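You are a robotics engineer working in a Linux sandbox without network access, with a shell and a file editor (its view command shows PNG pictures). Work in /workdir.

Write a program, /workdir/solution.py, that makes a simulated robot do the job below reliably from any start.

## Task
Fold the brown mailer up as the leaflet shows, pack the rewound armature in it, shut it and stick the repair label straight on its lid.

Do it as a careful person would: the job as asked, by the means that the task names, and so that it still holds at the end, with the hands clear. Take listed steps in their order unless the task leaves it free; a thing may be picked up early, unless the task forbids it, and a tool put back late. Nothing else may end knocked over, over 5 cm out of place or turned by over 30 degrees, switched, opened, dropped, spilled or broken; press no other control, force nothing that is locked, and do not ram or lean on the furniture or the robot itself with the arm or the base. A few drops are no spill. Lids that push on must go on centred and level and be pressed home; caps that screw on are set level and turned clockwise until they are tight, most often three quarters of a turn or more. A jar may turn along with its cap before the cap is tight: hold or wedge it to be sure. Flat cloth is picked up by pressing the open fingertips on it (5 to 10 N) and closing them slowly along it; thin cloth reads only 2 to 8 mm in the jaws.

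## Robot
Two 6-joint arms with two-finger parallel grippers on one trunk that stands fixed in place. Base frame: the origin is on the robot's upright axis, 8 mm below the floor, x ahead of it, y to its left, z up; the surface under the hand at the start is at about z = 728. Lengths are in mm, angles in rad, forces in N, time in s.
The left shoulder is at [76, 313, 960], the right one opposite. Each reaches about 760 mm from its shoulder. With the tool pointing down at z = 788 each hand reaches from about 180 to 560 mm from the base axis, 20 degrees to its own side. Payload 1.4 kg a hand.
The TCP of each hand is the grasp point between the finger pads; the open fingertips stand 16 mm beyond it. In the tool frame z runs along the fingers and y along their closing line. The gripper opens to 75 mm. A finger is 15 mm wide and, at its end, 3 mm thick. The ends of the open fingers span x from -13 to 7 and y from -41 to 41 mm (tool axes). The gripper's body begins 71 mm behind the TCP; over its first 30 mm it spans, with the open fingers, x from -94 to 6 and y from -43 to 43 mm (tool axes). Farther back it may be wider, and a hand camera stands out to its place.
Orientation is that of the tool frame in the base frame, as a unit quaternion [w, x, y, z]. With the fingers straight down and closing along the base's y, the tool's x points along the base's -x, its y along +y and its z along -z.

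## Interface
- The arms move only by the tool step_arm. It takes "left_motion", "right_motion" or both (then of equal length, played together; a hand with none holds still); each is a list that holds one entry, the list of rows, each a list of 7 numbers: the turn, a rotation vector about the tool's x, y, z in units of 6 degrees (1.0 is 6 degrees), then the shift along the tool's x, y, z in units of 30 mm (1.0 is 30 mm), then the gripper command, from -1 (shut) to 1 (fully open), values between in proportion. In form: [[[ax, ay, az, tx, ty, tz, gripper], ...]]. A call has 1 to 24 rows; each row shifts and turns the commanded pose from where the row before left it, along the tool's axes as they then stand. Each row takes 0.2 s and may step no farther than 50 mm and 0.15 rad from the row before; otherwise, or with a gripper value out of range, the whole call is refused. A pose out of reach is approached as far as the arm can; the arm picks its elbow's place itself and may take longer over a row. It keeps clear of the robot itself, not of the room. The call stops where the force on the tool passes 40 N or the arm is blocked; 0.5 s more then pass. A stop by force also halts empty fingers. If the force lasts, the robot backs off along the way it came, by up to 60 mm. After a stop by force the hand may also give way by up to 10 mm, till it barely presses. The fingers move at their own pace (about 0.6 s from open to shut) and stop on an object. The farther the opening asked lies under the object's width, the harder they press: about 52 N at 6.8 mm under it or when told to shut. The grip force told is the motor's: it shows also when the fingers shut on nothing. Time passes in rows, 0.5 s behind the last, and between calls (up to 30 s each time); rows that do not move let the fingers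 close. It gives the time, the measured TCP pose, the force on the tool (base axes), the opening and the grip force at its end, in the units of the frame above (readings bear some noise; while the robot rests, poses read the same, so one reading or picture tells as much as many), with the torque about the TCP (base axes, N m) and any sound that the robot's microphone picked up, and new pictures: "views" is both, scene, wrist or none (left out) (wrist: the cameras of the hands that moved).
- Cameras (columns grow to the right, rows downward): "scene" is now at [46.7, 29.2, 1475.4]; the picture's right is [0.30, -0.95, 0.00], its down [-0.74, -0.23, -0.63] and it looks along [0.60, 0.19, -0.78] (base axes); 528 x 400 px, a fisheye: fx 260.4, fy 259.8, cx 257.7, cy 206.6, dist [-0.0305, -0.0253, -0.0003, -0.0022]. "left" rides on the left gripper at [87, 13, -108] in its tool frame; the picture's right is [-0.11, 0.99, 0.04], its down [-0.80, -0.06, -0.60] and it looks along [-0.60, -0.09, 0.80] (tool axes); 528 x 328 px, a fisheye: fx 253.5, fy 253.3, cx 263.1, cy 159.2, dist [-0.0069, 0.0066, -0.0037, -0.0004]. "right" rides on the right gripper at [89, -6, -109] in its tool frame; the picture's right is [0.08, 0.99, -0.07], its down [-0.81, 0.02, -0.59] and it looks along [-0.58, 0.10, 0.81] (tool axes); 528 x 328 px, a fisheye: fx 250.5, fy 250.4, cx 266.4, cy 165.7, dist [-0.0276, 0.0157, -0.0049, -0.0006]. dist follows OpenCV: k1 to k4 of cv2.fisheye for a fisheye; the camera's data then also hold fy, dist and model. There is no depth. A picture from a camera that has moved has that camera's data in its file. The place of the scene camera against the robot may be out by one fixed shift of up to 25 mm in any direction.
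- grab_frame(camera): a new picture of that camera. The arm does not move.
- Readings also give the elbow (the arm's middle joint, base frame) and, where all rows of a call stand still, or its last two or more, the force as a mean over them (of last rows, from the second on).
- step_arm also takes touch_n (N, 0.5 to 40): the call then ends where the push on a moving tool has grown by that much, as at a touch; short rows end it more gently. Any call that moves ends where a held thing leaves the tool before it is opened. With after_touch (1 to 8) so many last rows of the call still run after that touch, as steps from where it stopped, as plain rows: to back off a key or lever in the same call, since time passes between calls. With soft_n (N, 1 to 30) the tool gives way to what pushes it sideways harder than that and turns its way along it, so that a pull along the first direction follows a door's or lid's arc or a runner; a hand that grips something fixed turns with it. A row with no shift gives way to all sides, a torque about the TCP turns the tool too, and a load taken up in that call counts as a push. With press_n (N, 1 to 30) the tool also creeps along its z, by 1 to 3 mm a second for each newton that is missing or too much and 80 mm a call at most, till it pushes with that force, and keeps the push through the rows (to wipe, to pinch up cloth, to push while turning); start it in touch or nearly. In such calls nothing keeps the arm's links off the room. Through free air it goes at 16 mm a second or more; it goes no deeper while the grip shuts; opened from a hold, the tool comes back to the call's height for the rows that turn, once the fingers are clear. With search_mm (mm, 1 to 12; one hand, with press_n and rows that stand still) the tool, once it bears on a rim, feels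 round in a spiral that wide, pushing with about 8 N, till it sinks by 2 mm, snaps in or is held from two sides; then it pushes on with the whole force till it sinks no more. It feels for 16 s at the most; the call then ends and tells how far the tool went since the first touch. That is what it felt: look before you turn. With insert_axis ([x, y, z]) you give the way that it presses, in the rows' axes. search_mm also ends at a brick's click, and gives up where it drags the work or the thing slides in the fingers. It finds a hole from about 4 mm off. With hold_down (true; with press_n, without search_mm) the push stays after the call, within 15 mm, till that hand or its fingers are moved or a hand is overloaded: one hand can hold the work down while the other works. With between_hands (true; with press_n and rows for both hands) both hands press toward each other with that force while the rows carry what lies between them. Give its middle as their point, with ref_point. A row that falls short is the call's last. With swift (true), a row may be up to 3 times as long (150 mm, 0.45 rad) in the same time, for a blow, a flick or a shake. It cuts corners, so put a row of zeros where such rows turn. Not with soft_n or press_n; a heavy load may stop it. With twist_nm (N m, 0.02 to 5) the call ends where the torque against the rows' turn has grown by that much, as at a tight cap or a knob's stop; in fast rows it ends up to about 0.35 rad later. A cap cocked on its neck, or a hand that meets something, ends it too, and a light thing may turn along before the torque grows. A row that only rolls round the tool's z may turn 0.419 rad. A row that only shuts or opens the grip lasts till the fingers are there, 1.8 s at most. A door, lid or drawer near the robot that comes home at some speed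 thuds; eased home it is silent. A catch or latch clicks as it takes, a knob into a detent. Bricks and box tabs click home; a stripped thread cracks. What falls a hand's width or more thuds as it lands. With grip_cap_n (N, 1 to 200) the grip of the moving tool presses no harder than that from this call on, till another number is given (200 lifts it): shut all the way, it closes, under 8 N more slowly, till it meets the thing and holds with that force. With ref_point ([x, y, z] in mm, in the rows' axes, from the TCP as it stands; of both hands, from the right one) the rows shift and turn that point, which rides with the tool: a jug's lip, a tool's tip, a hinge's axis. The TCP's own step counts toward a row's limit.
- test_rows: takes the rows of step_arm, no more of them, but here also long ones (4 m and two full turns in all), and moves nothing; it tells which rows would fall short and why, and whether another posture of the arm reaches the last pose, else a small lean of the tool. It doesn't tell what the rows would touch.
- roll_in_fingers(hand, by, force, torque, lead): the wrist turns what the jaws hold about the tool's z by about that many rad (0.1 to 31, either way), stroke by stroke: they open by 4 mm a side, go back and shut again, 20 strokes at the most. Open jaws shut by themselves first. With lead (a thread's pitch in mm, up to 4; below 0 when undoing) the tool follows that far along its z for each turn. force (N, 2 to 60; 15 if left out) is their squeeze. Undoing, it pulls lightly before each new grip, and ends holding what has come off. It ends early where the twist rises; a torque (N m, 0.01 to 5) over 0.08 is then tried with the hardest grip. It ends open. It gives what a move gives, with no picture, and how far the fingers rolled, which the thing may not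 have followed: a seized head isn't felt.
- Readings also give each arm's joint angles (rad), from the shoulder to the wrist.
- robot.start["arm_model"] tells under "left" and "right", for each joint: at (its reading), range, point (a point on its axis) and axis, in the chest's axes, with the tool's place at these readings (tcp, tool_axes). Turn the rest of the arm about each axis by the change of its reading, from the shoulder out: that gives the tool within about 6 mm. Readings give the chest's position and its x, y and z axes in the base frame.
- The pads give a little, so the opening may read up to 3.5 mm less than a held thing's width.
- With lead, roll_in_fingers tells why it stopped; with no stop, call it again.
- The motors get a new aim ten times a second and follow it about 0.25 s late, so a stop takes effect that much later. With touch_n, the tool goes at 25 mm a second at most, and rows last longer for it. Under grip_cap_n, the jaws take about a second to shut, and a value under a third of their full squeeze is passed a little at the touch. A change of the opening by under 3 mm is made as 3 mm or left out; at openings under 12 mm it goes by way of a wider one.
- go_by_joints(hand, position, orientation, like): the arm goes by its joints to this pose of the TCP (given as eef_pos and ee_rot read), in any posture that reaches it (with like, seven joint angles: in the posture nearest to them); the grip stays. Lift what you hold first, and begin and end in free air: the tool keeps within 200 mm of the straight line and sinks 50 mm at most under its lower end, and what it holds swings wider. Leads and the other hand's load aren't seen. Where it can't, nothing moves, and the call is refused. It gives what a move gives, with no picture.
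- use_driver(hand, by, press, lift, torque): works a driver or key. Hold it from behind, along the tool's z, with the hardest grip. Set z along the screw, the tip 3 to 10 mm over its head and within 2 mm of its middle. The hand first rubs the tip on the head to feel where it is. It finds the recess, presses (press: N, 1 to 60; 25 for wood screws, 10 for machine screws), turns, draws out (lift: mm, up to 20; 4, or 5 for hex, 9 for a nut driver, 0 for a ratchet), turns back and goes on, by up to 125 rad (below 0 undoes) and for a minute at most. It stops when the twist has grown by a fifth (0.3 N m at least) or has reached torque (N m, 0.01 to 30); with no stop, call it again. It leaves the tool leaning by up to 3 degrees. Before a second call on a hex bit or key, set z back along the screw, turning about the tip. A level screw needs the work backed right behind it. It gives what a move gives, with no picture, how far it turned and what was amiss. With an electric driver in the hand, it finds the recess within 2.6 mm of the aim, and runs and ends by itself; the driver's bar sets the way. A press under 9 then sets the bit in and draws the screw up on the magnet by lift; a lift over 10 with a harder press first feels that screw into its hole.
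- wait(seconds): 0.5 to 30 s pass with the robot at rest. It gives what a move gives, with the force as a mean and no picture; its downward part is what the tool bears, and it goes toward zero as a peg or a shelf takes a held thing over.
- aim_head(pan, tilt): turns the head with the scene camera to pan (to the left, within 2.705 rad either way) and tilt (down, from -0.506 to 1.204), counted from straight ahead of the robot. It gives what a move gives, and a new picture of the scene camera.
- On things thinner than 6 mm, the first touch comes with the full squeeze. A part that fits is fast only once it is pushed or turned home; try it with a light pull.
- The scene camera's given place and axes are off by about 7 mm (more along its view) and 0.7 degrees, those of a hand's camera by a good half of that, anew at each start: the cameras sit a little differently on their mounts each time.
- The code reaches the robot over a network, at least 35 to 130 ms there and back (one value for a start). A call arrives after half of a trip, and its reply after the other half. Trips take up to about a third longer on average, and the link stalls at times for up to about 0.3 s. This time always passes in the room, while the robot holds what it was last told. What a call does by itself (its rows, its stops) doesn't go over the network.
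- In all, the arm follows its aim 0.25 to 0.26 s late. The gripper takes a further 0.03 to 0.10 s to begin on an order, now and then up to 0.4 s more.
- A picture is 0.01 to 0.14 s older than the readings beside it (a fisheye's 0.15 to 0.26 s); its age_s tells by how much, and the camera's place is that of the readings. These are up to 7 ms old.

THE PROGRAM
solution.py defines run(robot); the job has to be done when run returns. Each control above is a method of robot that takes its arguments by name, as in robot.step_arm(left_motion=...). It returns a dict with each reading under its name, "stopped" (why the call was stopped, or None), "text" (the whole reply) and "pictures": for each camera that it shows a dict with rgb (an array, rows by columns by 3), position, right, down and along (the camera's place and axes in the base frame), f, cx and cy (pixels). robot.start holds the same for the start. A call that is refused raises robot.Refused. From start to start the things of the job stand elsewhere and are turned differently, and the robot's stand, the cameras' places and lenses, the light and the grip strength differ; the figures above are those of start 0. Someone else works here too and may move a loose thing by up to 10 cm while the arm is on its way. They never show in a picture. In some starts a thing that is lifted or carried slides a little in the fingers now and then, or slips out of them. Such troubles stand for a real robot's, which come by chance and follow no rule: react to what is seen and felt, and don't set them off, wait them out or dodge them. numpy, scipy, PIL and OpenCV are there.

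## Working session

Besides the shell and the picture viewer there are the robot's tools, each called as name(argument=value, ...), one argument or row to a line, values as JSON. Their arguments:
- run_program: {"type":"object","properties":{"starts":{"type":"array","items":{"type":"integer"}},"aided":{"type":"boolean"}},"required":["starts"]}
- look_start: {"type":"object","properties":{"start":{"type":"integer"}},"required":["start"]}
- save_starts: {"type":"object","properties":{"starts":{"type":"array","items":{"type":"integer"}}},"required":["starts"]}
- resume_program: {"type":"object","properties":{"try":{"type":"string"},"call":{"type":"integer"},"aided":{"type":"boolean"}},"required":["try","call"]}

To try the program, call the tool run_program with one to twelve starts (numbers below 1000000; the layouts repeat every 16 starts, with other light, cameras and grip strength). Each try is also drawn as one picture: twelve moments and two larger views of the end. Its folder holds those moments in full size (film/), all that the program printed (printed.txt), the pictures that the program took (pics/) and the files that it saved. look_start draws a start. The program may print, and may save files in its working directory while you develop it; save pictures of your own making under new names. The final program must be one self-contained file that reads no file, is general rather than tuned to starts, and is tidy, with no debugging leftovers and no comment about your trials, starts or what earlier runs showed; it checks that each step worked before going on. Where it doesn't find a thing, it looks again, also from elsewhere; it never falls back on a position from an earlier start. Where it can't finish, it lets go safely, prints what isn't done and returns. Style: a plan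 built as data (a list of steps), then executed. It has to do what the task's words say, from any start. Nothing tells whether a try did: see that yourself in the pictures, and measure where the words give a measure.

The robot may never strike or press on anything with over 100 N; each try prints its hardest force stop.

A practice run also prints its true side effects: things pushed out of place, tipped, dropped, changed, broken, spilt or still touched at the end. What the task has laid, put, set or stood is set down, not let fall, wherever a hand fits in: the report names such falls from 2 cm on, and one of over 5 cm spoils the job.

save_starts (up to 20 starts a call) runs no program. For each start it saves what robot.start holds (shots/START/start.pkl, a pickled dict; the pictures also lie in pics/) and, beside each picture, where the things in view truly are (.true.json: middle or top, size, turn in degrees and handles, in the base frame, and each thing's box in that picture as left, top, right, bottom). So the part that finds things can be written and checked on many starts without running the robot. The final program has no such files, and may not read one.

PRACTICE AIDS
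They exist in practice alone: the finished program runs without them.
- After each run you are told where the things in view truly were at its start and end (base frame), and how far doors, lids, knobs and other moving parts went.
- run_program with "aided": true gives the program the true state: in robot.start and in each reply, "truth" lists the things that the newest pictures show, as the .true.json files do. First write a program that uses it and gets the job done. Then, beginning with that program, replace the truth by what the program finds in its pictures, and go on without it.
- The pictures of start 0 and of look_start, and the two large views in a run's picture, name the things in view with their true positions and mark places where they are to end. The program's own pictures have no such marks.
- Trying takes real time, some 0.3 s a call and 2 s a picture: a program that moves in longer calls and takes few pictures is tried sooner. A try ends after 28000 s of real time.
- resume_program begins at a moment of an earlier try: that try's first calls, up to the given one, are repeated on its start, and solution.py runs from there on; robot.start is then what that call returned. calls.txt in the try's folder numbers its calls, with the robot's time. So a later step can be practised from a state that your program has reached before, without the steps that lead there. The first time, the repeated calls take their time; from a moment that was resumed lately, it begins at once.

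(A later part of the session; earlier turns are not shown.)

```bash
cd /workdir && cat src/j_sides.py src/k_pack.py src/z_plan.py
```

```text
# ---------------------------------------------------------------- the ears and side walls

def ends(job, side):
    return End(job, side), End(job, -side)


def waiting(end):
    """Beside the mailer, clear of it and with a view of it."""
    return end.at((195, 10, 150), hand(180, 35), gap=75)


def stand_by(job):
    job.move({end.arm: waiting(end) for end in ends(job, RIGHT)}, 200)


def inspect(job, ranges):
    stand_by(job)
    job.look(job.arms, ranges)


def make_ready(job, ranges):
    """Look at the open mailer, and slide it back to its place if it has strayed."""
    inspect(job, ranges)
    if moved_by(job.box, job.facing) > 50:
        slide_mailer(job, job.facing)
        inspect(job, ranges)


ON_FLOOR = hand(180, 35, -10)


def hold_floor(job, end):
    job.move({end.arm: end.at((100, -15, 100), ON_FLOOR, gap=0)})
    press_down(job, end.arm, end.at, 15, 0, ON_FLOOR, 16)


def leave_floor(job, end):
    job.move({end.arm: [end.at((15, 0, 4), ON_FLOOR), end.at((20, -8, 95), ON_FLOOR), waiting(end)._replace(gap=0)]})


def push_ear(job, end, wall):
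    """The shut fingertips sweep an ear round, low down so that its wall stays up."""
    back, height = (1 if wall == "back" else -1), 14.0
    axes = hand(90, 20 + 5 * back, 48)
    crease = vec(EAR_X, back * (BACK_Y + height * cos(job.folds[wall])), height)

    def behind(angle, moment, radius=31.0):
        swing = turn(Z, -back * angle)
        return end.at(crease + swing @ vec(radius, 7 * back, 0), axes, swing @ Y * -back * moment / radius, 0)

    way = [(175, 20 * back, 85), (158, 62 * back + 10, 28)]
    job.move({end.arm: [*(end.at(point, axes, gap=0) for point in way), behind(-30, 0, 58)]})
    job.move({end.arm: [behind(*stage) for stage in ((-45, 0), (-20, 0), (10, 50), (25, 60), (45, 30), (70, 40),
                                                     (95, 55), (120, 68), (135, 75), (150, 85))]}, 70)
    job.robot.wait(seconds=7)
    peek(job, "ear")  # DEV
    job.move({end.arm: [*(behind(*stage) for stage in ((130, 40), (110, 20), (90, 0), (70, 0))),
                        end.at((135, 0, 25), axes), end.at((160, -10, 90), axes)]}, 100)


def straighten_front(job, end):
    """Pushing on its ears leaves the front wall leaning out; a nudge sets it up again."""
    def outside(angle, x=65.0, z=42.0, force=0.0):
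        frame = swung("front", angle - 90)
        return end.at(frame((x, FRONT_Y - 6, z)), frame.R @ hand(180, 40), force * Y, 0)

    job.move({end.arm: [outside(80, 120, 92), outside(58, z=67), outside(58)]})
    job.move({end.arm: outside(95, force=2.5)}, 80)
    job.move({end.arm: [outside(75), outside(80, 120, 92), waiting(end)]})


def fold_ears(job, side):
    near, far = ends(job, side)
    ears = {("front ear", side): (-15, 120), ("back ear", side): (-15, 120)}
    make_ready(job, {**STANDING, **ears})
    hold_floor(job, far)
    for wall in ("front", "back"):
        if job.folds[wall + " ear", side] < 40:
            push_ear(job, near, wall)
    straighten_front(job, near)
    leave_floor(job, far)
    job.folds.update(dict.fromkeys(ears, 90))
    inspect(job, {**STANDING, **ears})
    require(all(job.folds[ear] > 40 for ear in ears), "an ear did not stay in")


def holding_back(end, angle=91.0, force=ZERO, gap=0.0, off=0.0, tilt=Pose()):
    """A hand's aim on the foot of the lid, with the back wall at that angle."""
    pose = tilt * swung("back", angle - 90) * Pose((68, BACK_Y, 80), hand(180, 52)) * Pose(-off * Z)
    return end.at(pose.p, pose.R, force, gap)


def grip_back(job, end):
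    angle = job.folds["back"]
    job.move({end.arm: [holding_back(end, angle, gap=55, off=off) for off in (125, 100)]})
    job.settle(end.arm, within=1.5)
    job.move({end.arm: holding_back(end, angle, gap=55)}, 100)
    job.grip(end.arm, 40)
    require(holds_card(end.arm), "the lid was missed")
    job.move({end.arm: [holding_back(end, (angle + 91) / 2, -3 * Z), holding_back(end, force=vec(0, -1, -10))]}, 80)


def release_back(job, end):
    job.move({end.arm: holding_back(end, 88)})
    job.move({end.arm: holding_back(end, 86, gap=45)}, grip_cap_n=200)
    job.move({end.arm: holding_back(end, 86, gap=45, off=115)})


def rolling(end, outer, curl, radius, roll, gap, force, inward=0.0):
    """The inner finger's aim on the inner wall, radius from its crease, with the outer wall at that angle and the
    rest curled by that much. Without a gap, the other finger stays just outside the outer wall."""
    frame = panel_poses({("outer", RIGHT): outer, ("top", RIGHT): curl / 2, ("inner", RIGHT): curl / 2})["inner", RIGHT]
    off_lid = np.interp(curl, (10, 40, 112, 135, 158), (0, 11, 12, 10, 4))       # the hand has to pass the lid's wing
    point = frame((INNER_X + radius, -off_lid, np.interp(curl, (0, 90), (-3, 0))))
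    axes = hand(90, np.interp(outer, (30, 80), (5, 32)), roll)
    gap = (100.5 - point[0]) / cos(roll) if gap is None else gap
    push = frame.R @ Z * force * (Z if curl > 100 else 1) - inward * X
    return end.at(point - axes[:, 1] * gap / 2, axes, push, gap)


# The finger starts close to the inner wall's crease, so that the crease before it gives way first.
ROLL = [(35, 10, 47, 33, 0, 0.5), (50, 8, 42, 35, 0, 0.6), (65, 8, 34, 38, 20, 0.7), (78, 8, 24, 41, 50, 0.9),
        (90, 10, 17, 41, 60, 2), (90, 30, 17, 41, 60, 6), (90, 50, 19, 41, 50, 4), (90, 70, 23, 41, None, 3),
        (90, 92, 30, 32, None, 2.5), (90, 112, 40, 22, None, 2.5), (90, 135, 45, 15, None, 2.5),
        (90, 158, 48, 4, None, 2.5)]


def latch_side(job, near, far):
    """Squeeze the rolled wall, draw its inner half down until the tab clicks into its slot, and press it home."""
    arm, holder, astride, on_top = near.arm, far.arm, hand(90, 32, -2), hand(90, 25)

    def around(x, z, gap, force=ZERO):
        return near.at((x, 0, z), astride, force, gap)

    job.heard = ""
    for push in (6, 7, 8, 8):
        job.move({arm: around(93, 19, 22, -2 * Z)}, 100)
        job.grip(arm, 20)
        job.move({arm: around(96, 20, 0, push * X), holder: holding_back(far, force=vec(0.8 * push, -1, -12))}, 100)
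        job.move({arm: around(98, 20, 16, push * X)}, 100, grip_cap_n=200)
        peek(job, "open")  # DEV
        job.move({arm: around(98, 10, 16, vec(push, 0, -1 - push))}, 30)
        peek(job, "drawn")  # DEV
        job.move({arm: [around(96, 12, 16), around(95, 14, 26)], holder: holding_back(far, force=vec(0, -1, -8))}, 100)
        if "click" in job.heard:
            break
    job.move({arm: around(95, 75, 30)}, 100)
    job.move({arm: near.at((92, -8, 78), on_top)})
    for x in (91.5, 88):                                         # the fingertips may slide off the wall's sloping top
        job.move({arm: near.at((x, -8, 75), on_top, gap=0)})
        job.settle(arm, within=1.5)
        job.move({arm: [near.at((x, -8, 63), on_top, -14 * Z), near.at((x, -8, 66), on_top)]}, 50)
        peek(job, f"top{near.tips()[0]:.0f}")  # DEV
        if near.tips()[0] < 94:
            break
    job.move({arm: Aim(arm.aim.pose * Pose(-40 * Z))})


def roll_side(job, side):
    near, far = ends(job, side)
    arm, holder, scooping = near.arm, far.arm, hand(90, 5, 30)
    make_ready(job, STANDING)
    grip_back(job, far)
    tilt = Pose(5 * Z) * hinge((OUTER_X, 0, 0), Y, 3) * hinge((0, BACK_Y, 0), X, -8)
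    job.move({holder: holding_back(far, tilt=tilt), arm: near.at((240, -5, 90), scooping, gap=0)})
    peek(job, "tilt")  # DEV
    job.move({arm: near.at((240, -5, 15), scooping)}, 100)
    job.move({arm: [near.at((x, -5, 3), scooping) for x in (238, 215)]}, 40)
    job.move({arm: [rolling(near, outer, curl, 50, 33, 0, 1, 1.5) for outer, curl in ((8, 8), (15, 14), (25, 16))],
              holder: [holding_back(far, force=-6 * Z), holding_back(far, force=vec(-1, -1, -12))]}, 70)
    peek(job, "scooped")  # DEV
    push_against(job, arm, [rolling(near, *stage) for stage in ROLL],
                 holder, holding_back(far, force=vec(0, -1, -12)), 0.7, 70)
    peek(job, "rolled")  # DEV
    job.robot.wait(seconds=6)
    latch_side(job, near, far)
    note("click" in job.heard)  # DEV
    release_back(job, far)
    job.folds.update({(part, side): 90 for part in ("outer", "top", "inner", "front ear", "back ear")})
    inspect(job, {**STANDING, ("outer", side): (20, 95)})
    require(job.folds["outer", side] > 80, "the side wall did not lock")


# ---------------------------------------------------------------- the armature

DEPTH = 7.0                                          # of the fingertips below the axis of the held armature
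PLAY = 12.5                                          # between its ends and the side walls
PACKED_LOOK = Look(CARD + CORE, 0.25, [(metal, 1.0, [oblong(-30, 30, 8)], [])])
ARMATURE_PARTS = [np.array([(x, radius * cos(angle), CORE + radius * sin(angle)) for x in ends
                            for angle in range(0, 360, 30)])
                  for *ends, radius in [(-77, 77, 4), (-57, 66, 6.5), (-41, 37, 14), (-30, 25, 17.5), (37, 61, 11)]]


def fit_armature(views, guess):
    """The pose of the lying armature that explains the views best; it may lie either way round."""
    close_ups = [CloseUp(view, guess(CORE * Z), not_bench) for view in views]

    def score(x):
        pose = flat_pose(x[0], x[1], guess.p[2], x[2])
        return sum(view.weight * view.outline_score([pose(part) for part in ARMATURE_PARTS]) for view in close_ups)

    starts = [vec(*guess.p[:2], guess.yaw + flip) for flip in (0, 180)]
    x, y, yaw = max((climb(score, start, start - 10, start + 10, vec(2, 2, 2)) for start in starts), key=score)
    return flat_pose(x, y, guess.p[2], yaw)


def armature_grip(arm, armature):
    """The pose of the fingertips around the core of the lying armature."""
    core, axis = armature(CORE * Z), armature.R[:, 0]
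    lean = reaching(arm, core, hand(bearing(core - arm.points[0]) - 10 * arm.side))
    closing = unit(np.cross(lean[:, 2], axis * np.sign(axis @ lean[:, 0])))
    return Pose(core, np.c_[np.cross(closing, lean[:, 2]), closing, lean[:, 2]]) * Pose(DEPTH * Z)


def find_armature(job):
    """Find the armature from close by; gives the arm that then hovers near it."""
    for _ in range(4):
        arm = job.left if job.armature.p[1] > 0 else job.right
        job.travel({arm: Aim(armature_grip(arm, job.armature) * Pose((-5, 0, -135)), gap=75)})
        view = job.view(arm)
        pose, score = spot(view, ARMATURE_LOOK, job.level, cells_near(job.armature.p, 160))
        note("armature", pose.p, pose.yaw, f"{score:.2f}")  # DEV
        if score > (0.5 if norm(pose.p - job.armature.p) < 40 else 0.66):
            expected, job.armature = job.armature, fit_armature([view], pose)
            if norm(job.armature.p - expected.p) < 25:
                return arm
        else:
            job.armature = job.search(ARMATURE_LOOK)[1]
    raise Trouble("the armature was not found")


def pick_armature(job):
    arm = find_armature(job)
    grip = armature_grip(arm, job.armature)
    job.move({arm: [Aim(grip * Pose(-70 * Z), gap=64), Aim(grip * Pose(-35 * Z))]})
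    job.settle(arm, within=1.5)
    job.move({arm: Aim(grip)}, 80)
    job.grip(arm, 200)
    require(holds_armature(arm), "the armature was missed")
    return arm, grip


def holds_armature(arm):
    return 24 < arm.gap < 44


def set_armature_aside(job, place):
    arm, grip = pick_armature(job)
    held = grip.inverse()(job.armature(CORE * Z))
    axis = grip.R.T @ job.armature.R[:, 0]

    def carrying(point, yaw):
        """The hand keeps its slant along the armature, and leans only about the armature's axis."""
        turned = turn(Z, yaw - job.armature.yaw) @ grip.R
        wanted = reaching(arm, point, hand(0))[:, 2]
        axes = max((turn(turned @ axis, roll) @ turned for roll in range(-60, 61, 3)), key=lambda R: R[:, 2] @ wanted)
        return Pose(point + CORE * Z, axes) * Pose(-held)

    end = max((carrying(place.p, place.yaw + flip) for flip in (0, 180)),
              key=lambda pose: -pose.R[:, 0] @ (place.p - arm.points[0]))
    way = [grip.toward(end, share) for share in np.linspace(0, 1, 5)]
    job.move({arm: [Aim(Pose(20 * Z) * pose, 4 * Z) for pose in way]}, 100)
    require(holds_armature(arm), "the armature slipped out")
    job.move({arm: [Aim(Pose(3 * Z) * end, 4 * Z), Aim(end)]}, 50)
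    job.move({arm: [Aim(end, gap=60), Aim(end * Pose(-70 * Z))]}, 80)
    job.armature = place
    job.park(arm)


def is_packed(job):
    """Whether the armature's grey core shows in the open mailer."""
    views = [job.view(arm) for arm in (None, *job.arms)]
    job.fit(views, {"lid": (-15, 15)})
    scores = [spot(view, PACKED_LOOK, job.level, cells_near(job.box.p, 32), [job.box.yaw])[1] for view in views]
    note("packed", np.array(scores))  # DEV
    return max(scores) > PACKED_LOOK.least


def pack(job):
    """Lower the armature into the mailer, clear of the places at both ends where the lid's wings come down."""
    make_ready(job, {})
    if is_packed(job):
        return
    job.park(*job.arms)
    arm, grip = pick_armature(job)
    at, width = End(job, RIGHT).at, arm.gap
    axis = grip.R.T @ job.armature.R[:, 0]
    axes = hand(0 if arm is job.left else 180, math.degrees(math.atan(-axis[2] / axis[0])), 16 * arm.side)

    def holding(x, y, z, weight=4.0, gap=None):
        return at(vec(x, y, z) + DEPTH * axes[:, 2], axes, weight * Z, gap)

    x, y, _ = job.box.inverse()(grip.p)
    wide = -arm.side * max(abs(x), 280)                          # of the lid's wing, if the hand has to pass that
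    around = [holding(wide, y, 40), holding(-280 * arm.side, -25, 40)] if y > 0 else []
    job.move({arm: [Aim(Pose(20 * Z) * grip, 4 * Z), *around, holding(-225 * arm.side, -25, 40)]}, 100)
    other = End(job, arm.side)
    job.move({other.arm: waiting(other)}, 200)
    job.look([other.arm], {})
    job.park(other.arm)
    require(holds_armature(arm), "the armature slipped out")
    job.move({arm: [holding(-200 * arm.side, -25, 95), holding(0, -20, 95), holding(0, 2, 88)]}, 100)
    require(holds_armature(arm), "the armature slipped out")
    job.settle(arm, within=1.2)
    job.move({arm: [holding(0, 6, 30), holding(PLAY + 12, 6, 30)]}, 60)
    reached = job.box.inverse()(arm.pose(-DEPTH * Z))
    note("nudged", reached)  # DEV
    job.box = job.box * Pose((reached[0] - PLAY) * X)            # the shaft has pushed it along
    job.move({arm: holding(0, 6, 30)}, 60)
    job.settle(arm, within=1.2, tries=2)
    job.move({arm: [holding(0, 6, 23), holding(0, 6, 20, 0)]}, 60)
    note("down", job.box.inverse()(arm.pose(-DEPTH * Z)))  # DEV
    job.move({arm: holding(0, 6, 21, 0, width + 8)}, 60)
    job.move({arm: [holding(0, -4, 60, 0), holding(0, -25, 110, 0), holding(-190 * arm.side, -40, 150, 0)]})
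    stand_by(job)
    require(is_packed(job), "the armature is not in the mailer")
    t = job.robot.truth["rewound armature"]; note("ARM", true_box(job.robot.truth).inverse()(t["centre"]), t["yaw"] - job.box.yaw, t["tilt"])  # DEV


# ---------------------------------------------------------------- the plan

# A step raises Trouble where its check fails. It is then tried again, beginning that many steps back.
Step = namedtuple("Step", "what action arguments back", defaults=((), 0))
TRIES = 3

PLAN = [
    Step("find the things", wake),
    Step("learn where the hands are", learn_roughly),
    Step("make room", clear_way),
    Step("lay the blank sideways", turn_sideways),
    Step("learn exactly where the hands and the blank are", learn_exactly),
    Step("raise the front wall", raise_front),
    Step("crease the front and back walls", crease_walls),
    Step("turn the mailer to face the robot", turn_to_face),
    Step("fold the left ears in", fold_ears, (LEFT,)),
    Step("fold the right ears in", fold_ears, (RIGHT,)),
    Step("roll the right side wall over its ears", roll_side, (RIGHT,)),
    Step("roll the left side wall over its ears", roll_side, (LEFT,)),
    Step("pack the armature", pack),
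    Step("fold the lid's left wing", fold_wing, (LEFT,)),
    Step("fold the lid's right wing", fold_wing, (RIGHT,)),
    Step("fold the tuck flap", fold_tuck),
    Step("shut the lid", shut_lid),
    Step("take the label", take_label),
    Step("lay the label on the lid", lay_label, back=1),
    Step("press the label on", press_label),
]


def perform(job, step):
    """Carry a step out; tells whether it worked."""
    try:
        step.action(job, *step.arguments)
    except (Trouble, job.robot.Refused) as trouble:
        print(f"{step.what}: {trouble}")
        job.let_go()
        return False
    return True


def run(robot):
    job, failures, k = Job(robot), [], 0
    while k < len(PLAN):
        if perform(job, PLAN[k]):
            k += 1
            continue
        failures.append(k)
        if failures.count(k) == TRIES:
            print("Not done:", "; ".join(step.what for step in PLAN[k:]))
            return
        k -= PLAN[k].back
    print("The armature is packed, and the mailer is shut and labelled.")
```

```bash
cd /workdir && cat src/l_lid.py src/m_label.py
```

```text
# ---------------------------------------------------------------- the lid

RIM = LID_Y - BACK_Y + CARD / 2                      # the height of the lid's crease
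LID = TUCK_Y - LID_Y


def lid_frame(lid, tuck=0.0):
    """From the upright lid to the lid at that angle; with tuck, the same for the tuck flap."""
    return hinge((0, BACK_Y, RIM), X, lid) * hinge((0, BACK_Y, RIM + LID), X, tuck)


def holding_tuck(end, lid=0.0, tuck=0.0, moment=0.0, down=0.0, lid_moment=0.0, gap=0.0, off=0.0):
    """A hand's aim on the tuck flap, with the moments that it puts on the flap's crease and on the lid's."""
    pose = lid_frame(lid, tuck) * Pose((25, BACK_Y, RIM + LID + 16), hand(180, 60)) * Pose(-off * Z)
    force = lid_frame(lid).R @ vec(0, (moment - lid_moment) / LID, -down)
    lever = lid_frame(lid)((20, BACK_Y, RIM + LID)) - pose.p
    return end.at(pose.p, pose.R, force, gap, moment * X + np.cross(lever, force))


def grip_tuck(job, end):
    job.move({end.arm: [holding_tuck(end, gap=40, off=off) for off in (120, 70)]})
    job.settle(end.arm, within=1.5)
    job.move({end.arm: holding_tuck(end, gap=40)}, 100)
    job.grip(end.arm, 30)
    require(holds_card(end.arm), "the tuck flap was missed")


def fold_wing(job, side):
    """One finger sweeps a wing round, and the jaws squeeze it onto the lid; it springs back to about square."""
    near, far = ends(job, side)
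    arm, holder = near.arm, far.arm
    make_ready(job, {})
    grip_tuck(job, far)
    hold = holder.aim

    def behind(angle, moment=0.0, radius=36.0, off=2.0, rise=0.0, gap=None):
        swing = turn(Z, -angle)
        point = vec(WING_X, BACK_Y, 108 + rise) + swing @ vec(radius, off, 0)
        gap = max(0.0, BACK_Y + 3 - point[1]) if gap is None else gap
        return near.at(point + vec(5, gap / 2, 0), hand(180, 48), swing @ Y * -moment / radius, gap)

    def countering(aim):
        torque = np.cross(aim.pose.p - hold.pose.p, aim.force) * Z
        return hold._replace(force=-0.7 * aim.force - 4 * Z, torque=-0.7 * torque)

    job.move({arm: [behind(-10, radius=120, rise=50), behind(-15, radius=60), behind(-15)]})
    sweep = [behind(0, off=5), behind(15, 120, off=5), behind(30, 80, off=4), behind(60, 70), behind(90, 80),
             behind(120, 100), behind(150, 140)]
    job.move({arm: sweep, holder: [countering(aim) for aim in sweep]}, 80)
    job.move({arm: behind(175, radius=34, gap=6)._replace(gap=0), holder: hold}, grip_cap_n=15)
    job.move({arm: [*(behind(angle) for angle in (150, 120, 90, 70)), behind(40, radius=90, rise=40)]}, grip_cap_n=200)
    job.move({holder: holding_tuck(far, gap=40)}, grip_cap_n=200)
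    job.move({holder: holding_tuck(far, gap=40, off=120)})
    job.folds["wing", side] = 92
    inspect(job, {("wing", side): (0, 120)})
    require(job.folds["wing", side] > 55, "the wing did not stay in")


def fold_tuck(job):
    end = End(job, LEFT)
    make_ready(job, {})
    job.park(job.right)
    grip_tuck(job, end)
    job.move({end.arm: [holding_tuck(end, *stage) for stage in (
        (0, 0, 0, 4), (0, 15, 280, 4), (0, 30, 230, 4), (-3, 60, 200, 4), (-8, 88, 230, 4, -60))]}, 120)
    peek(job, "tuck")  # DEV
    job.robot.wait(seconds=5)
    job.move({end.arm: [holding_tuck(end, 0, 50, down=2), holding_tuck(end, 0, 48, gap=30)]}, grip_cap_n=200)
    job.move({end.arm: [holding_tuck(end, 0, 48, gap=30, off=90), end.at((150, -30, 200), hand(180, 30))]})
    job.folds.update(tuck=44)
    inspect(job, {"lid": (-10, 20), "tuck": (0, 90)})
    require(job.folds["tuck"] > 25, "the tuck flap did not stay bent")


CLOSING = hand(180, 25)
LID_AJAR = {"lid": (-10, 95), "tuck": (20, 115)}
TUCKED = 124.0                                       # bent so far, the tuck flap passes inside the front wall
LID_CREASE = (0, 8, 17, 25, 33, 41, 50, 68), (30, 140, 260, 320, 300, 260, 240, 260)    # angles; moments when first bent


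class Tucker:
    """The left hand's open jaws sit over the tuck flap's crease: the front fingertip leads the flap, the other one
    the lid. The right hand backs the mailer."""

    def __init__(self, job):
        self.job, (self.end, other) = job, ends(job, LEFT)
        self.arm, self.holder = self.end.arm, other.arm
        self.behind = [other.at(point, hand(90, 0, 50), gap=0)
                       for point in ((170, 70, 115), (90, 75, 65), (48, 70, 40), (48, 55, 40))]
        self.ajar, self.rest = job.folds["lid"] * (job.lid_bent > 20), job.folds["tuck"]
        self.lag = ZERO

    def aim(self, lid, tuck, moment=0.0, lid_moment=0.0, wider=-4.0, down=0.0, off=1.5):
        """The aim at these angles and moments of the two creases; down is the share of the lid's way that is done."""
        radius, lean = 41 - 3 * down, turn(X, np.clip(lid + tuck - 102, -12, 13) + 21 * down)
        flap, (_, normal, upward), closing = lid_frame(lid, tuck), lid_frame(lid).R.T, lean @ Y
        finger, foot = flap((-15, BACK_Y + off, RIM + LID + radius)), lid_frame(lid)((0, BACK_Y + off, RIM))
        span = (foot - finger) @ normal / (closing @ normal)
        on_flap = moment / radius
        on_lid = (lid_moment - on_flap * (radius + LID * cos(tuck))) / ((finger + span * closing - foot) @ upward)
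        gap = min(span + wider, 75)
        return self.end.at(finger + closing * gap / 2 - 5 * lean @ CLOSING[:, 2], lean @ CLOSING,
                           -on_flap * flap.R[:, 1] - on_lid * normal, gap)

    def flap_moment(self, tuck):
        return 32 + 2.6 * (tuck - max(self.rest, 0.6 * (tuck - 11)))

    def lid_moment(self, lid):
        bent = max(lid, self.job.lid_bent)
        return np.interp(lid, (self.ajar, bent), (30, np.interp(bent, *LID_CREASE)))

    def follow(self, aim):
        """Go to an aim, making up for the last lag; gives how far round and how far outward the hand is off it."""
        job, backward = self.job, self.job.box.R @ Y
        job.move({self.arm: aim._replace(pose=Pose(self.lag) * aim.pose),
                  self.holder: self.behind[-1]._replace(force=-max(0, aim.force @ backward) * backward)}, 70)
        self.lag = np.clip(self.lag + 0.8 * (aim.pose.p - self.arm.pose.p), -15, 15)
        wanted, reached = (job.box.inverse()(pose.p)[1:] - (BACK_Y, RIM) for pose in (aim.pose, self.arm.pose))
        peek(job, f"{wrap(bearing(reached) - bearing(wanted)):.0f},{norm(reached) - norm(wanted):.0f}")  # DEV
        return wrap(bearing(reached) - bearing(wanted)), norm(reached) - norm(wanted)

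    def bend_flap(self):
        job, at, ajar, rest = self.job, self.end.at, self.ajar, self.rest
        job.move({self.arm: [at((150, -30, 200), CLOSING), at((50, 10, 215), CLOSING, gap=50),
                             self.aim(ajar, rest, wider=26, off=15)], self.holder: self.behind})
        job.settle(self.arm, self.holder, within=1.2)
        job.move({self.arm: self.aim(ajar, rest, wider=26)}, 60)
        for lid, tuck, wider in ((ajar + 5, max(65, rest + 5), 15), (ajar + 3.5, max(84, rest + 14), 9),
                                 (ajar + 2, max(100, rest + 22), 2), (ajar + 1, 114, -3), (ajar, TUCKED, -4)):
            self.follow(self.aim(lid, tuck, 1.15 * self.flap_moment(tuck), 0.75 * self.lid_moment(lid), wider))

    def carry_down(self):
        """Tells whether the flap has gone in."""
        lid, extra = self.ajar, 0.0
        for _ in range(14):
            goal = min(lid + 9, 68)
            ahead, outward = self.follow(self.aim(goal, TUCKED, 0.85 * self.flap_moment(TUCKED),
                                                  self.lid_moment(goal) + extra,
                                                  down=(goal - self.ajar) / (68 - self.ajar)))
            self.job.lid_bent = max(self.job.lid_bent, goal + ahead)
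            if goal + ahead > 62:
                return outward < 8
            lid, extra = goal + np.clip(ahead + 3, -9, 0), max(0.0, extra - 3 * ahead)
        return False

    def press_lid(self):
        job, at = self.job, self.end.at
        job.move({self.arm: [at(lid_frame(lid)((-10, BACK_Y + 4, RIM + LID - 32)) - 28 * Y, CLOSING, -down * Z, 56)
                             for lid, down in ((72, 4), (80, 5), (90, 9))], self.holder: self.behind[-1]}, 60)
        job.robot.wait(seconds=10)
        peek(job, "pressed")  # DEV
        job.lid_bent = 90

    def leave(self, aims):
        self.job.move({self.arm: aims}, 100)
        self.job.move({self.arm: self.end.at((150, -30, 190), CLOSING), self.holder: self.behind[2::-1]})


def shut_lid(job):
    """Lead the tuck flap in behind the front wall, and press the lid down."""
    inspect(job, LID_AJAR)
    tucker = Tucker(job)
    tucker.bend_flap()
    if not tucker.carry_down():
        tucker.leave([tucker.aim(30, 110, wider=8), tucker.aim(25, 85, wider=20), tucker.aim(22, 70, wider=26, off=35)])
        raise Trouble("the tuck flap did not go in")
    tucker.press_lid()
    tucker.leave([tucker.end.at((-10, -40, z), CLOSING) for z in (66, 150)])
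    job.folds.update(lid=90, tuck=90)
    inspect(job, LID_AJAR)
    require(job.folds["lid"] > 85, "the lid did not stay shut")


# ---------------------------------------------------------------- the label

LABEL_PLACE = flat_pose(20, 1.5, RIM + 0.5, 90)      # on the shut mailer
LIP = vec(-11, 0, 0)                                 # the label overhangs its feeder from here
OVERHANG = 22.0
LAYING = 35.0                                        # the hand's slope when it lays the label


def fit_label(views, guess, doubt):
    """The label's pose, within doubt of a guess, and the share of its outline that was found there."""
    points, normals = outline_marks(LABEL, 3)
    pose = guess
    for reach in (16, 9, 5, 3):
        steps, edges = np.arange(-reach - 1, reach + 1.01, 0.5), []
        for view in views:
            pixels, across = across_edges(view, pose.inverse() * view.pose, points, normals, np.cross(normals, Z))
            blue = view.sample(pixels[:, None] + steps[None, :, None] * across[:, None])[..., 2]
            beyond = np.maximum.accumulate(blue[:, ::-1], axis=1)[:, ::-1]       # so that the print does not count
            scores = (beyond[:, :-4] - beyond[:, 4:]) / np.percentile(blue, 95)
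            place, good = peak_of(scores)
            good &= (scores.max(axis=1) > 0.15) & (beyond[:, 0] > 0.6 * np.percentile(blue, 95))
            edges.append((view, points[good], (pixels + (steps[2] + 0.5 * place)[:, None] * across)[good], across[good]))

        def misses(twist):
            moved = pose.nudged(twist)
            return np.concatenate([*(((view.project(moved(marks)) - seen) * across).sum(axis=1)
                                     for view, marks, seen, across in edges), guess.twist_to(moved) / doubt])

        fit = least_squares(misses, np.zeros(6), loss="soft_l1", f_scale=reach / 5, x_scale=(0.02, 0.02, 0.02, 1, 1, 1))
        pose = pose.nudged(fit.x)
    return pose, np.sum(abs(fit.fun[:-6]) < 1.5) / len(points) / len(views)


LYING = (0.002, 0.002, 0.1, 10, 10, 0.3)             # the doubt about a label that lies at a known height
HANGING = (0.3, 0.3, 0.2, 10, 10, 10)


def pinching(corner, skew, spin):
    """The hand's pose in the frame of the flat label, which it holds by a corner of its foot."""
    axes = turn(Z, -skew) @ hand(-90, 0, 90) @ turn(Z, spin)
    return Pose(LIP + (-8 - abs(skew) / 8, 25 * corner, 0), axes) * Pose(3 * X)


def sloped(slope):
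    return hinge(LIP, Y, slope)


def leeway(job, pose):
    """How far the right arm keeps from its limits and from the robot's own body, in mm or half degrees."""
    arm, margins = job.right, []
    for raised in (pose, Pose(70 * Z) * pose):
        q, reached = arm.solve_afresh(raised)
        corners = raised(HAND_CORNERS)
        x, _, z = np.vstack([corners, arm.chain(q)[0][3:]]).T
        off_plate = np.hypot(np.maximum(x - 160, 0), np.maximum(z - 893, 0))
        margins += [99 if reached else -99, *(off_plate[:-3] - 10), *(off_plate[-3:] - 45),
                    *(np.linalg.norm((corners - arm.points[0])[:, :2], axis=1) - 60),
                    *(2 * np.degrees(np.minimum(q - np.maximum(arm.low, ELBOW_BENT), arm.high - q)))]
    return min(margins)


def ease_of_laying(job, place, held):
    """With the mailer at that place, the left arm has to reach the lid past the right wrist."""
    pose, shoulder = place * LABEL_PLACE * sloped(LAYING) * held, job.left.points[0]
    reach = (place.p - shoulder) * (1, 1, 0)
    aside = np.cross(unit(reach), Z) @ (pose(WRIST) - shoulder)
    return min(14, leeway(job, pose)) + min(0, aside - 140) / 3 + min(0, 420 - norm(reach)) / 8 \
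        - moved_by(place, job.box) ** 0.4


def choose_pinch(job):
    """A way to hold the label, the slope at which to take it, and a pose of the mailer at which it can be laid."""
    places = [flat_pose(FACING.x, y, job.level, yaw) for y in (-10, 50, 110, 170) for yaw in (-84, -72, -60)]
    places = [job.box, *(place for place in places
                         if job.bench.least(job.bench.clearance, laid(place, dots(-185, 185, -55, 75))) > 15)]
    choices = []
    for spin in (0, 180):
        for skew in (-25, -12, 0, 12, 25):
            held = pinching(1 if skew > 0 else -1, skew, spin)
            taking, slope = max((min(20, leeway(job, job.label * sloped(slope) * held)) - abs(slope - 50) / 4, slope)
                                for slope in (40, 50, 60, 68))
            ease, k = max((ease_of_laying(job, place, held), k) for k, place in enumerate(places))
            choices.append((taking + ease - abs(skew) / 5, held, slope, places[k]))
    note("pinch", [int(c[0]) for c in choices])  # DEV
    return max(choices, key=lambda choice: choice[0])[1:]


def carry_mailer(job, goal):
    """Slide the folded mailer to goal between the fingertips of both hands."""
    start, both, axes = job.box, ends(job, RIGHT), hand(90, 15, 25)

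    def clamping(end, share, onward):
        first, last, now = (pose * start.inverse() * end.at((103, 0, 30), axes).pose
                            for pose in (start, goal, start.toward(goal, share)))
        inward = -end.side * start.toward(goal, share).R[:, 0]
        return Aim(now, 6 * inward + onward * (last.p - first.p) / (norm(last.p - first.p) + 3))

    job.move({end.arm: [end.at((x, 0, z), axes, gap=0) for x, z in ((150, 100), (120, 30))] for end in both})
    job.move({end.arm: [clamping(end, 0, 0), *(clamping(end, share, 1.3) for share in np.linspace(0, 1, 5))]
              for end in both}, 60)
    job.box = goal
    job.move({end.arm: [end.at((x, 0, z), axes) for x, z in ((105, 30), (120, 30), (150, 100))] for end in both}, 80)
    inspect(job, LID_AJAR)


def find_label(job):
    """Find the label on its feeder from close by."""
    arm, top = job.right, job.level + FEEDER_HEIGHT + 0.6
    job.park(*job.arms)
    for _ in range(3):
        point = vec(*job.label.p[:2], top)
        job.travel({arm: Aim(Pose(point, reaching(arm, point, hand(bearing(point - arm.points[0]))))
                             * Pose((-15, 0, -85)), gap=75)})
        view = job.view(arm)
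        pose, score = spot(view, LABEL_LOOK, job.level, cells_near(point, 140))
        pose, found = fit_label([view], flat_pose(*pose.p[:2], top, pose.yaw), LYING)
        note("label", pose.p, pose.yaw, f"{score:.2f} {found:.2f}"); label_report(job, pose)  # DEV
        if score > 0.45 and found > 0.6:
            job.label = pose
            return
        job.label = job.search(LABEL_LOOK)[1]
    raise Trouble("the label was not found")


def take_label(job):
    """Curl a corner of the label's overhang up between the jaws, and peel the label off its feeder from there."""
    if job.label_held or job.label_laid:
        return
    arm = job.right
    find_label(job)
    held, slope, place = choose_pinch(job)
    note(slope, place.p, place.yaw)  # DEV
    if place is not job.box:
        carry_mailer(job, place)
        find_label(job)

    def curling(share, gap, below=0.0, off=ZERO):
        edge = sloped(share * slope)(LIP - OVERHANG * X) - sloped(slope)(LIP - OVERHANG * X)
        return Aim(job.label * Pose(edge + off) * sloped(slope) * Pose((gap / 2 - below) * Z) * held, gap=gap)

    def peeling(rise, twist, pull):
        twisted = hinge(held.p, X, math.copysign(twist, held.p[1]))
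        return Aim(job.label * Pose((min(0.4 * rise, 25), 0, rise)) * sloped(slope) * twisted * held, pull * Z, 0)

    job.swing(arm, curling(0, 70, 5, vec(0, 0, 90)))
    for off, speed in ((vec(-12, 0, 35), 150), (vec(-12, 0, 0), 60), (ZERO, 40)):
        job.move({arm: curling(0, 70, 5, off)}, speed)
        job.settle(arm)
    job.move({arm: [curling(0, 65), curling(0.3, 48), curling(0.6, 30), curling(1, 0)]}, 40, pause=2, grip_cap_n=200)
    for twist in (8, 14, 20):
        job.move({arm: [peeling(0, 0, 5), peeling(3, twist, 5), peeling(30, twist, 1)]}, 30)
        note("peel", job.label.inverse()(arm.pose.p), arm.gap)  # DEV
        if arm.pose.p[2] > arm.aim.pose.p[2] - 6:
            break
    else:
        job.move({arm: peeling(0, 0, 0)}, 60)
        raise Trouble("the label did not come off")
    job.move({arm: [peeling(60, twist, 0), peeling(90, 0, 0)]}, 50)
    left_behind = spot(job.view(arm), LABEL_LOOK, job.level, cells_near(job.label.p, 12), [job.label.yaw])[1]
    note("behind", float(left_behind)); feeder(job)  # DEV
    require(left_behind < 0.6, "the label was missed")
    job.label_held = sloped(15) * held


def over_label(job, x, y, z, force=0.0, gap=0.0):
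    """The left hand's aim above the label's place."""
    return Aim(job.box * LABEL_PLACE * Pose((x, y, z), hand(-90, 18, -20)), -force * Z, gap)


def watch_lid(job):
    """Two views of the label's place by the left hand."""
    views = []
    for x, y, heading in ((70, 70, -65), (55, 40, -105)):
        job.move({job.left: Aim(job.box * LABEL_PLACE * Pose((x, y, 100), hand(heading, 5, -12)), gap=75)}, pause=1)
        views.append(job.view(job.left))
    return views


def laying(job, above=0.0, share=0.0, back=0.0, gap=0.0):
    """The right hand's aim with the label's head at a height above its place, and a share of the way down behind it."""
    slope = max(3.0, LAYING + math.degrees(math.asin(job.label_held.R[2, 2])))
    angle, reach = (1 - share) * slope, 33 - LIP[0]
    swing = Pose((reach * (1 - cos(angle)), 0, reach * sin(angle) + above))
    side = math.copysign(1, job.label_held.p[1])                 # as it bends, it swerves to the side that is held
    place = job.box * LABEL_PLACE * flat_pose(0, -2 * side, 0, -1.8 * side)
    return Aim(place * swing * sloped(slope) * job.label_held * Pose(-back * Z), gap=gap)


def align_label(job):
    """See how the label sits in the jaws, where its corner is bent, and hold it just over its place."""
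    right = job.right
    job.move({right: [laying(job, 85), laying(job, 55)]})
    for kinks in (range(-34, 58, 13), (0,), (0,), (0,)):
        job.settle(right)
        views, expected = watch_lid(job), right.pose * job.label_held.inverse()
        seen, found = max((fit_label(views, expected * sloped(-kink), HANGING) for kink in kinks), key=lambda fit: fit[1])
        off = expected.inverse() * seen; note("in hand", off.p, np.degrees(rotvec(off.R)), float(found)); label_report(job, seen)  # DEV
        job.label_held = seen.inverse() * right.pose if found > 0.4 else None
        require(job.label_held, "the label is not in the hand")
        job.move({right: laying(job, 14)}, 60)
        if moved_by(seen, expected) < 3:
            break
    job.settle(right)


def lay_label(job):
    """Lay the label on the lid, and tack it down before letting go."""
    if job.label_laid:
        return
    left, right = job.arms
    job.travel({left: over_label(job, 50, 120, 110)})
    job.fit([job.view(), *watch_lid(job)], {})
    align_label(job)
    job.move({right: [laying(job, 1, share) for share in np.linspace(0, 1, 5)]}, 40)
    label_report(job)  # DEV
    job.move({left: [over_label(job, 20, 20, 70), over_label(job, 8, 0, 20)]})
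    job.move({left: [over_label(job, 8, 0, 0), over_label(job, 8, 0, 0, 6)]}, 40, pause=2)
    label_report(job)  # DEV
    away, job.label_held = [laying(job, 1, 1, back, 12) for back in (0, 32)], None
    job.label_laid = True
    job.move({right: away}, 40)
    job.move({left: over_label(job, 8, 0, 15)})


def press_label(job):
    """Press the label on all over, and see that it sits straight."""
    job.park(job.left)
    job.swing(job.right, job.parked(job.right))
    job.travel({job.left: over_label(job, 0, 0, 12)})
    for x, y in ((0, 0), (0, -23), (-22, -23), (-22, 0), (-22, 23), (0, 23), (22, 23), (22, 0), (22, -23)):
        job.move({job.left: [over_label(job, x, y, z, force) for z, force in ((12, 0), (0, 0), *3 * [(0, 6)], (12, 0))]}, 70)
    seen, found = fit_label(watch_lid(job), job.box * LABEL_PLACE, HANGING)
    off = (job.box * LABEL_PLACE).inverse() * seen
    note("stuck", off.p, off.yaw, float(found)); label_report(job)  # DEV
    job.park(job.left)
    require(found > 0.6 and abs(off.yaw) < 5 and norm(off.p) < 10, "the label is not straight in its place")
```

```bash
cd /workdir && cat dev/views.py && cat mk.sh && cat dev/twice.py && ls dev tmp | head -120 && ls -d */ && ls runs 2>/dev/null | tail -20
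```

```text
# the program's views of a logged run, rebuilt with the present colour balance: views(run, state) -> job, L, {call: view}
import sys,glob,collections; sys.path.insert(0,'/workdir/dev')
from core import *
from geo import log
def views(run,state,first,last):
    L=log(run); job,_=load_state(f'/workdir/runs/{run}/state{state}.pkl'); seen=collections.defaultdict(list); out={}
    for i,(nm,kw,o,tag) in enumerate(L[:last+1]):
        if nm!='grab_frame' or tag and i<first: continue
        c=kw['camera']; v=View(o['pictures'][c]); seen[c].append(v.bench_tints()[:2]); b=np.median(seen[c],axis=0)
        if c=='scene': green=b-v.foot_tints()[:2]
        if i<first: continue
        r=[x[2] for x in L[:i] if 'left_eef_pos' in x[2]][-1]
        for a in job.arms: a.read(r)
        v.balance(b-green,green); v.name=c; out[i]=v
        if c=='scene': v.pose=job.head*v.told; v.links=job.left.links()+job.right.links()
        else: a=getattr(job,c); v.pose=mounted(a.pose,a.reading.inverse()*v.told,a.errors['camera']); v.fingers=a.fingers()
    return job,L,out
def call_of(run,state): return load_state(f'/workdir/runs/{run}/state{state}.pkl')[1]
def runs_with(state,pat='1[0-9][0-9]'): return sorted(p.split('/')[-2] for p in glob.glob(f'/workdir/runs/{pat}*/state{state}.pkl') if glob.glob(p.replace(f'state{state}','state1')))
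#!/bin/bash
# mk.sh [LAST [RUN STEP [extra.py]]] : development build of the whole plan
cd /workdir; R=None; [ -n "$2" ] && R="('$2',$3)"
cat src/*.py dev/rec.py dev/devtools.py dev/harness.py > dev/core.py
(cat dev/core.py; echo "LAST=${1:-99}; RESUME=$R"; [ -n "$4" ] && cat $4) > solution.py; python3 -m py_compile solution.py
TRIES=2
dev:
arm16.py
armset.py
bodyfit.py
cal7.py
col.py
core.py
crop.py
devtools.py
droop.py
dry.py
ed.py
ev.py
evarm.py
events.py
evfit.py
evspot.py
fit0.py
folds.py
force.py
forces.py
geo.py
harness.py
kin0.py
kin1.py
kin2.py
kin3.py
kin4.py
kin5.py
lab.py
labreach.py
labset.py
lag.py
lib0.py
lidopt.py
lidopt2.py
lidopt3.py
lidopt4.py
lidsim.py
looks.py
meet.py
mkset.py
mont.py
moved.py
once.py
packerr.py
probe2.py
reach.py
rec.py
replay.py
rollpeek.py
show.py
showmap.py
showset.py
slidesim.py
stiff.py
tab.py
tail.py
top16.py
twice.py
views.py
wrist.py

tmp:
105_start10.png
105_start2.png
D.pkl
_left.png
_right.png
_scene.png
a.png
a.py
above_scene.png
all0.png
all1.png
armset.pkl
b.png
bf2.py
core_old.py
done_left.png
done_scene.png
e.py
l.png
labset.pkl
laid_left.png
laid_scene.png
look_left.png
m.png
meet.pkl
meetx.pkl
o.txt
o1
o1.txt
o2
o2.txt
out_left.png
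out_scene.png
p143.png
p144.png
p145.png
p182.png
p183.png
p184.png
p195.png
p196.png
p197.png
p202.png
p203.png
p204.png
p215.png
p216.png
p217.png
p222.png
p223.png
p224.png
p226.png
p227.png
p228.png
p238.png
p239.png
__pycache__/
cal/
dev/
exp/
pics/
runs/
shots/
src/
start0/
tmp/
106_start2
106_start8
107_start11
107_start15
107_start8
107_start9
108_start12
108_start13
108_start14
108_start32
108_start33
108_start35
109_start33
110_start33
111_start35
111_start36
111_start37
111_start38
111_start39
111_start45
```

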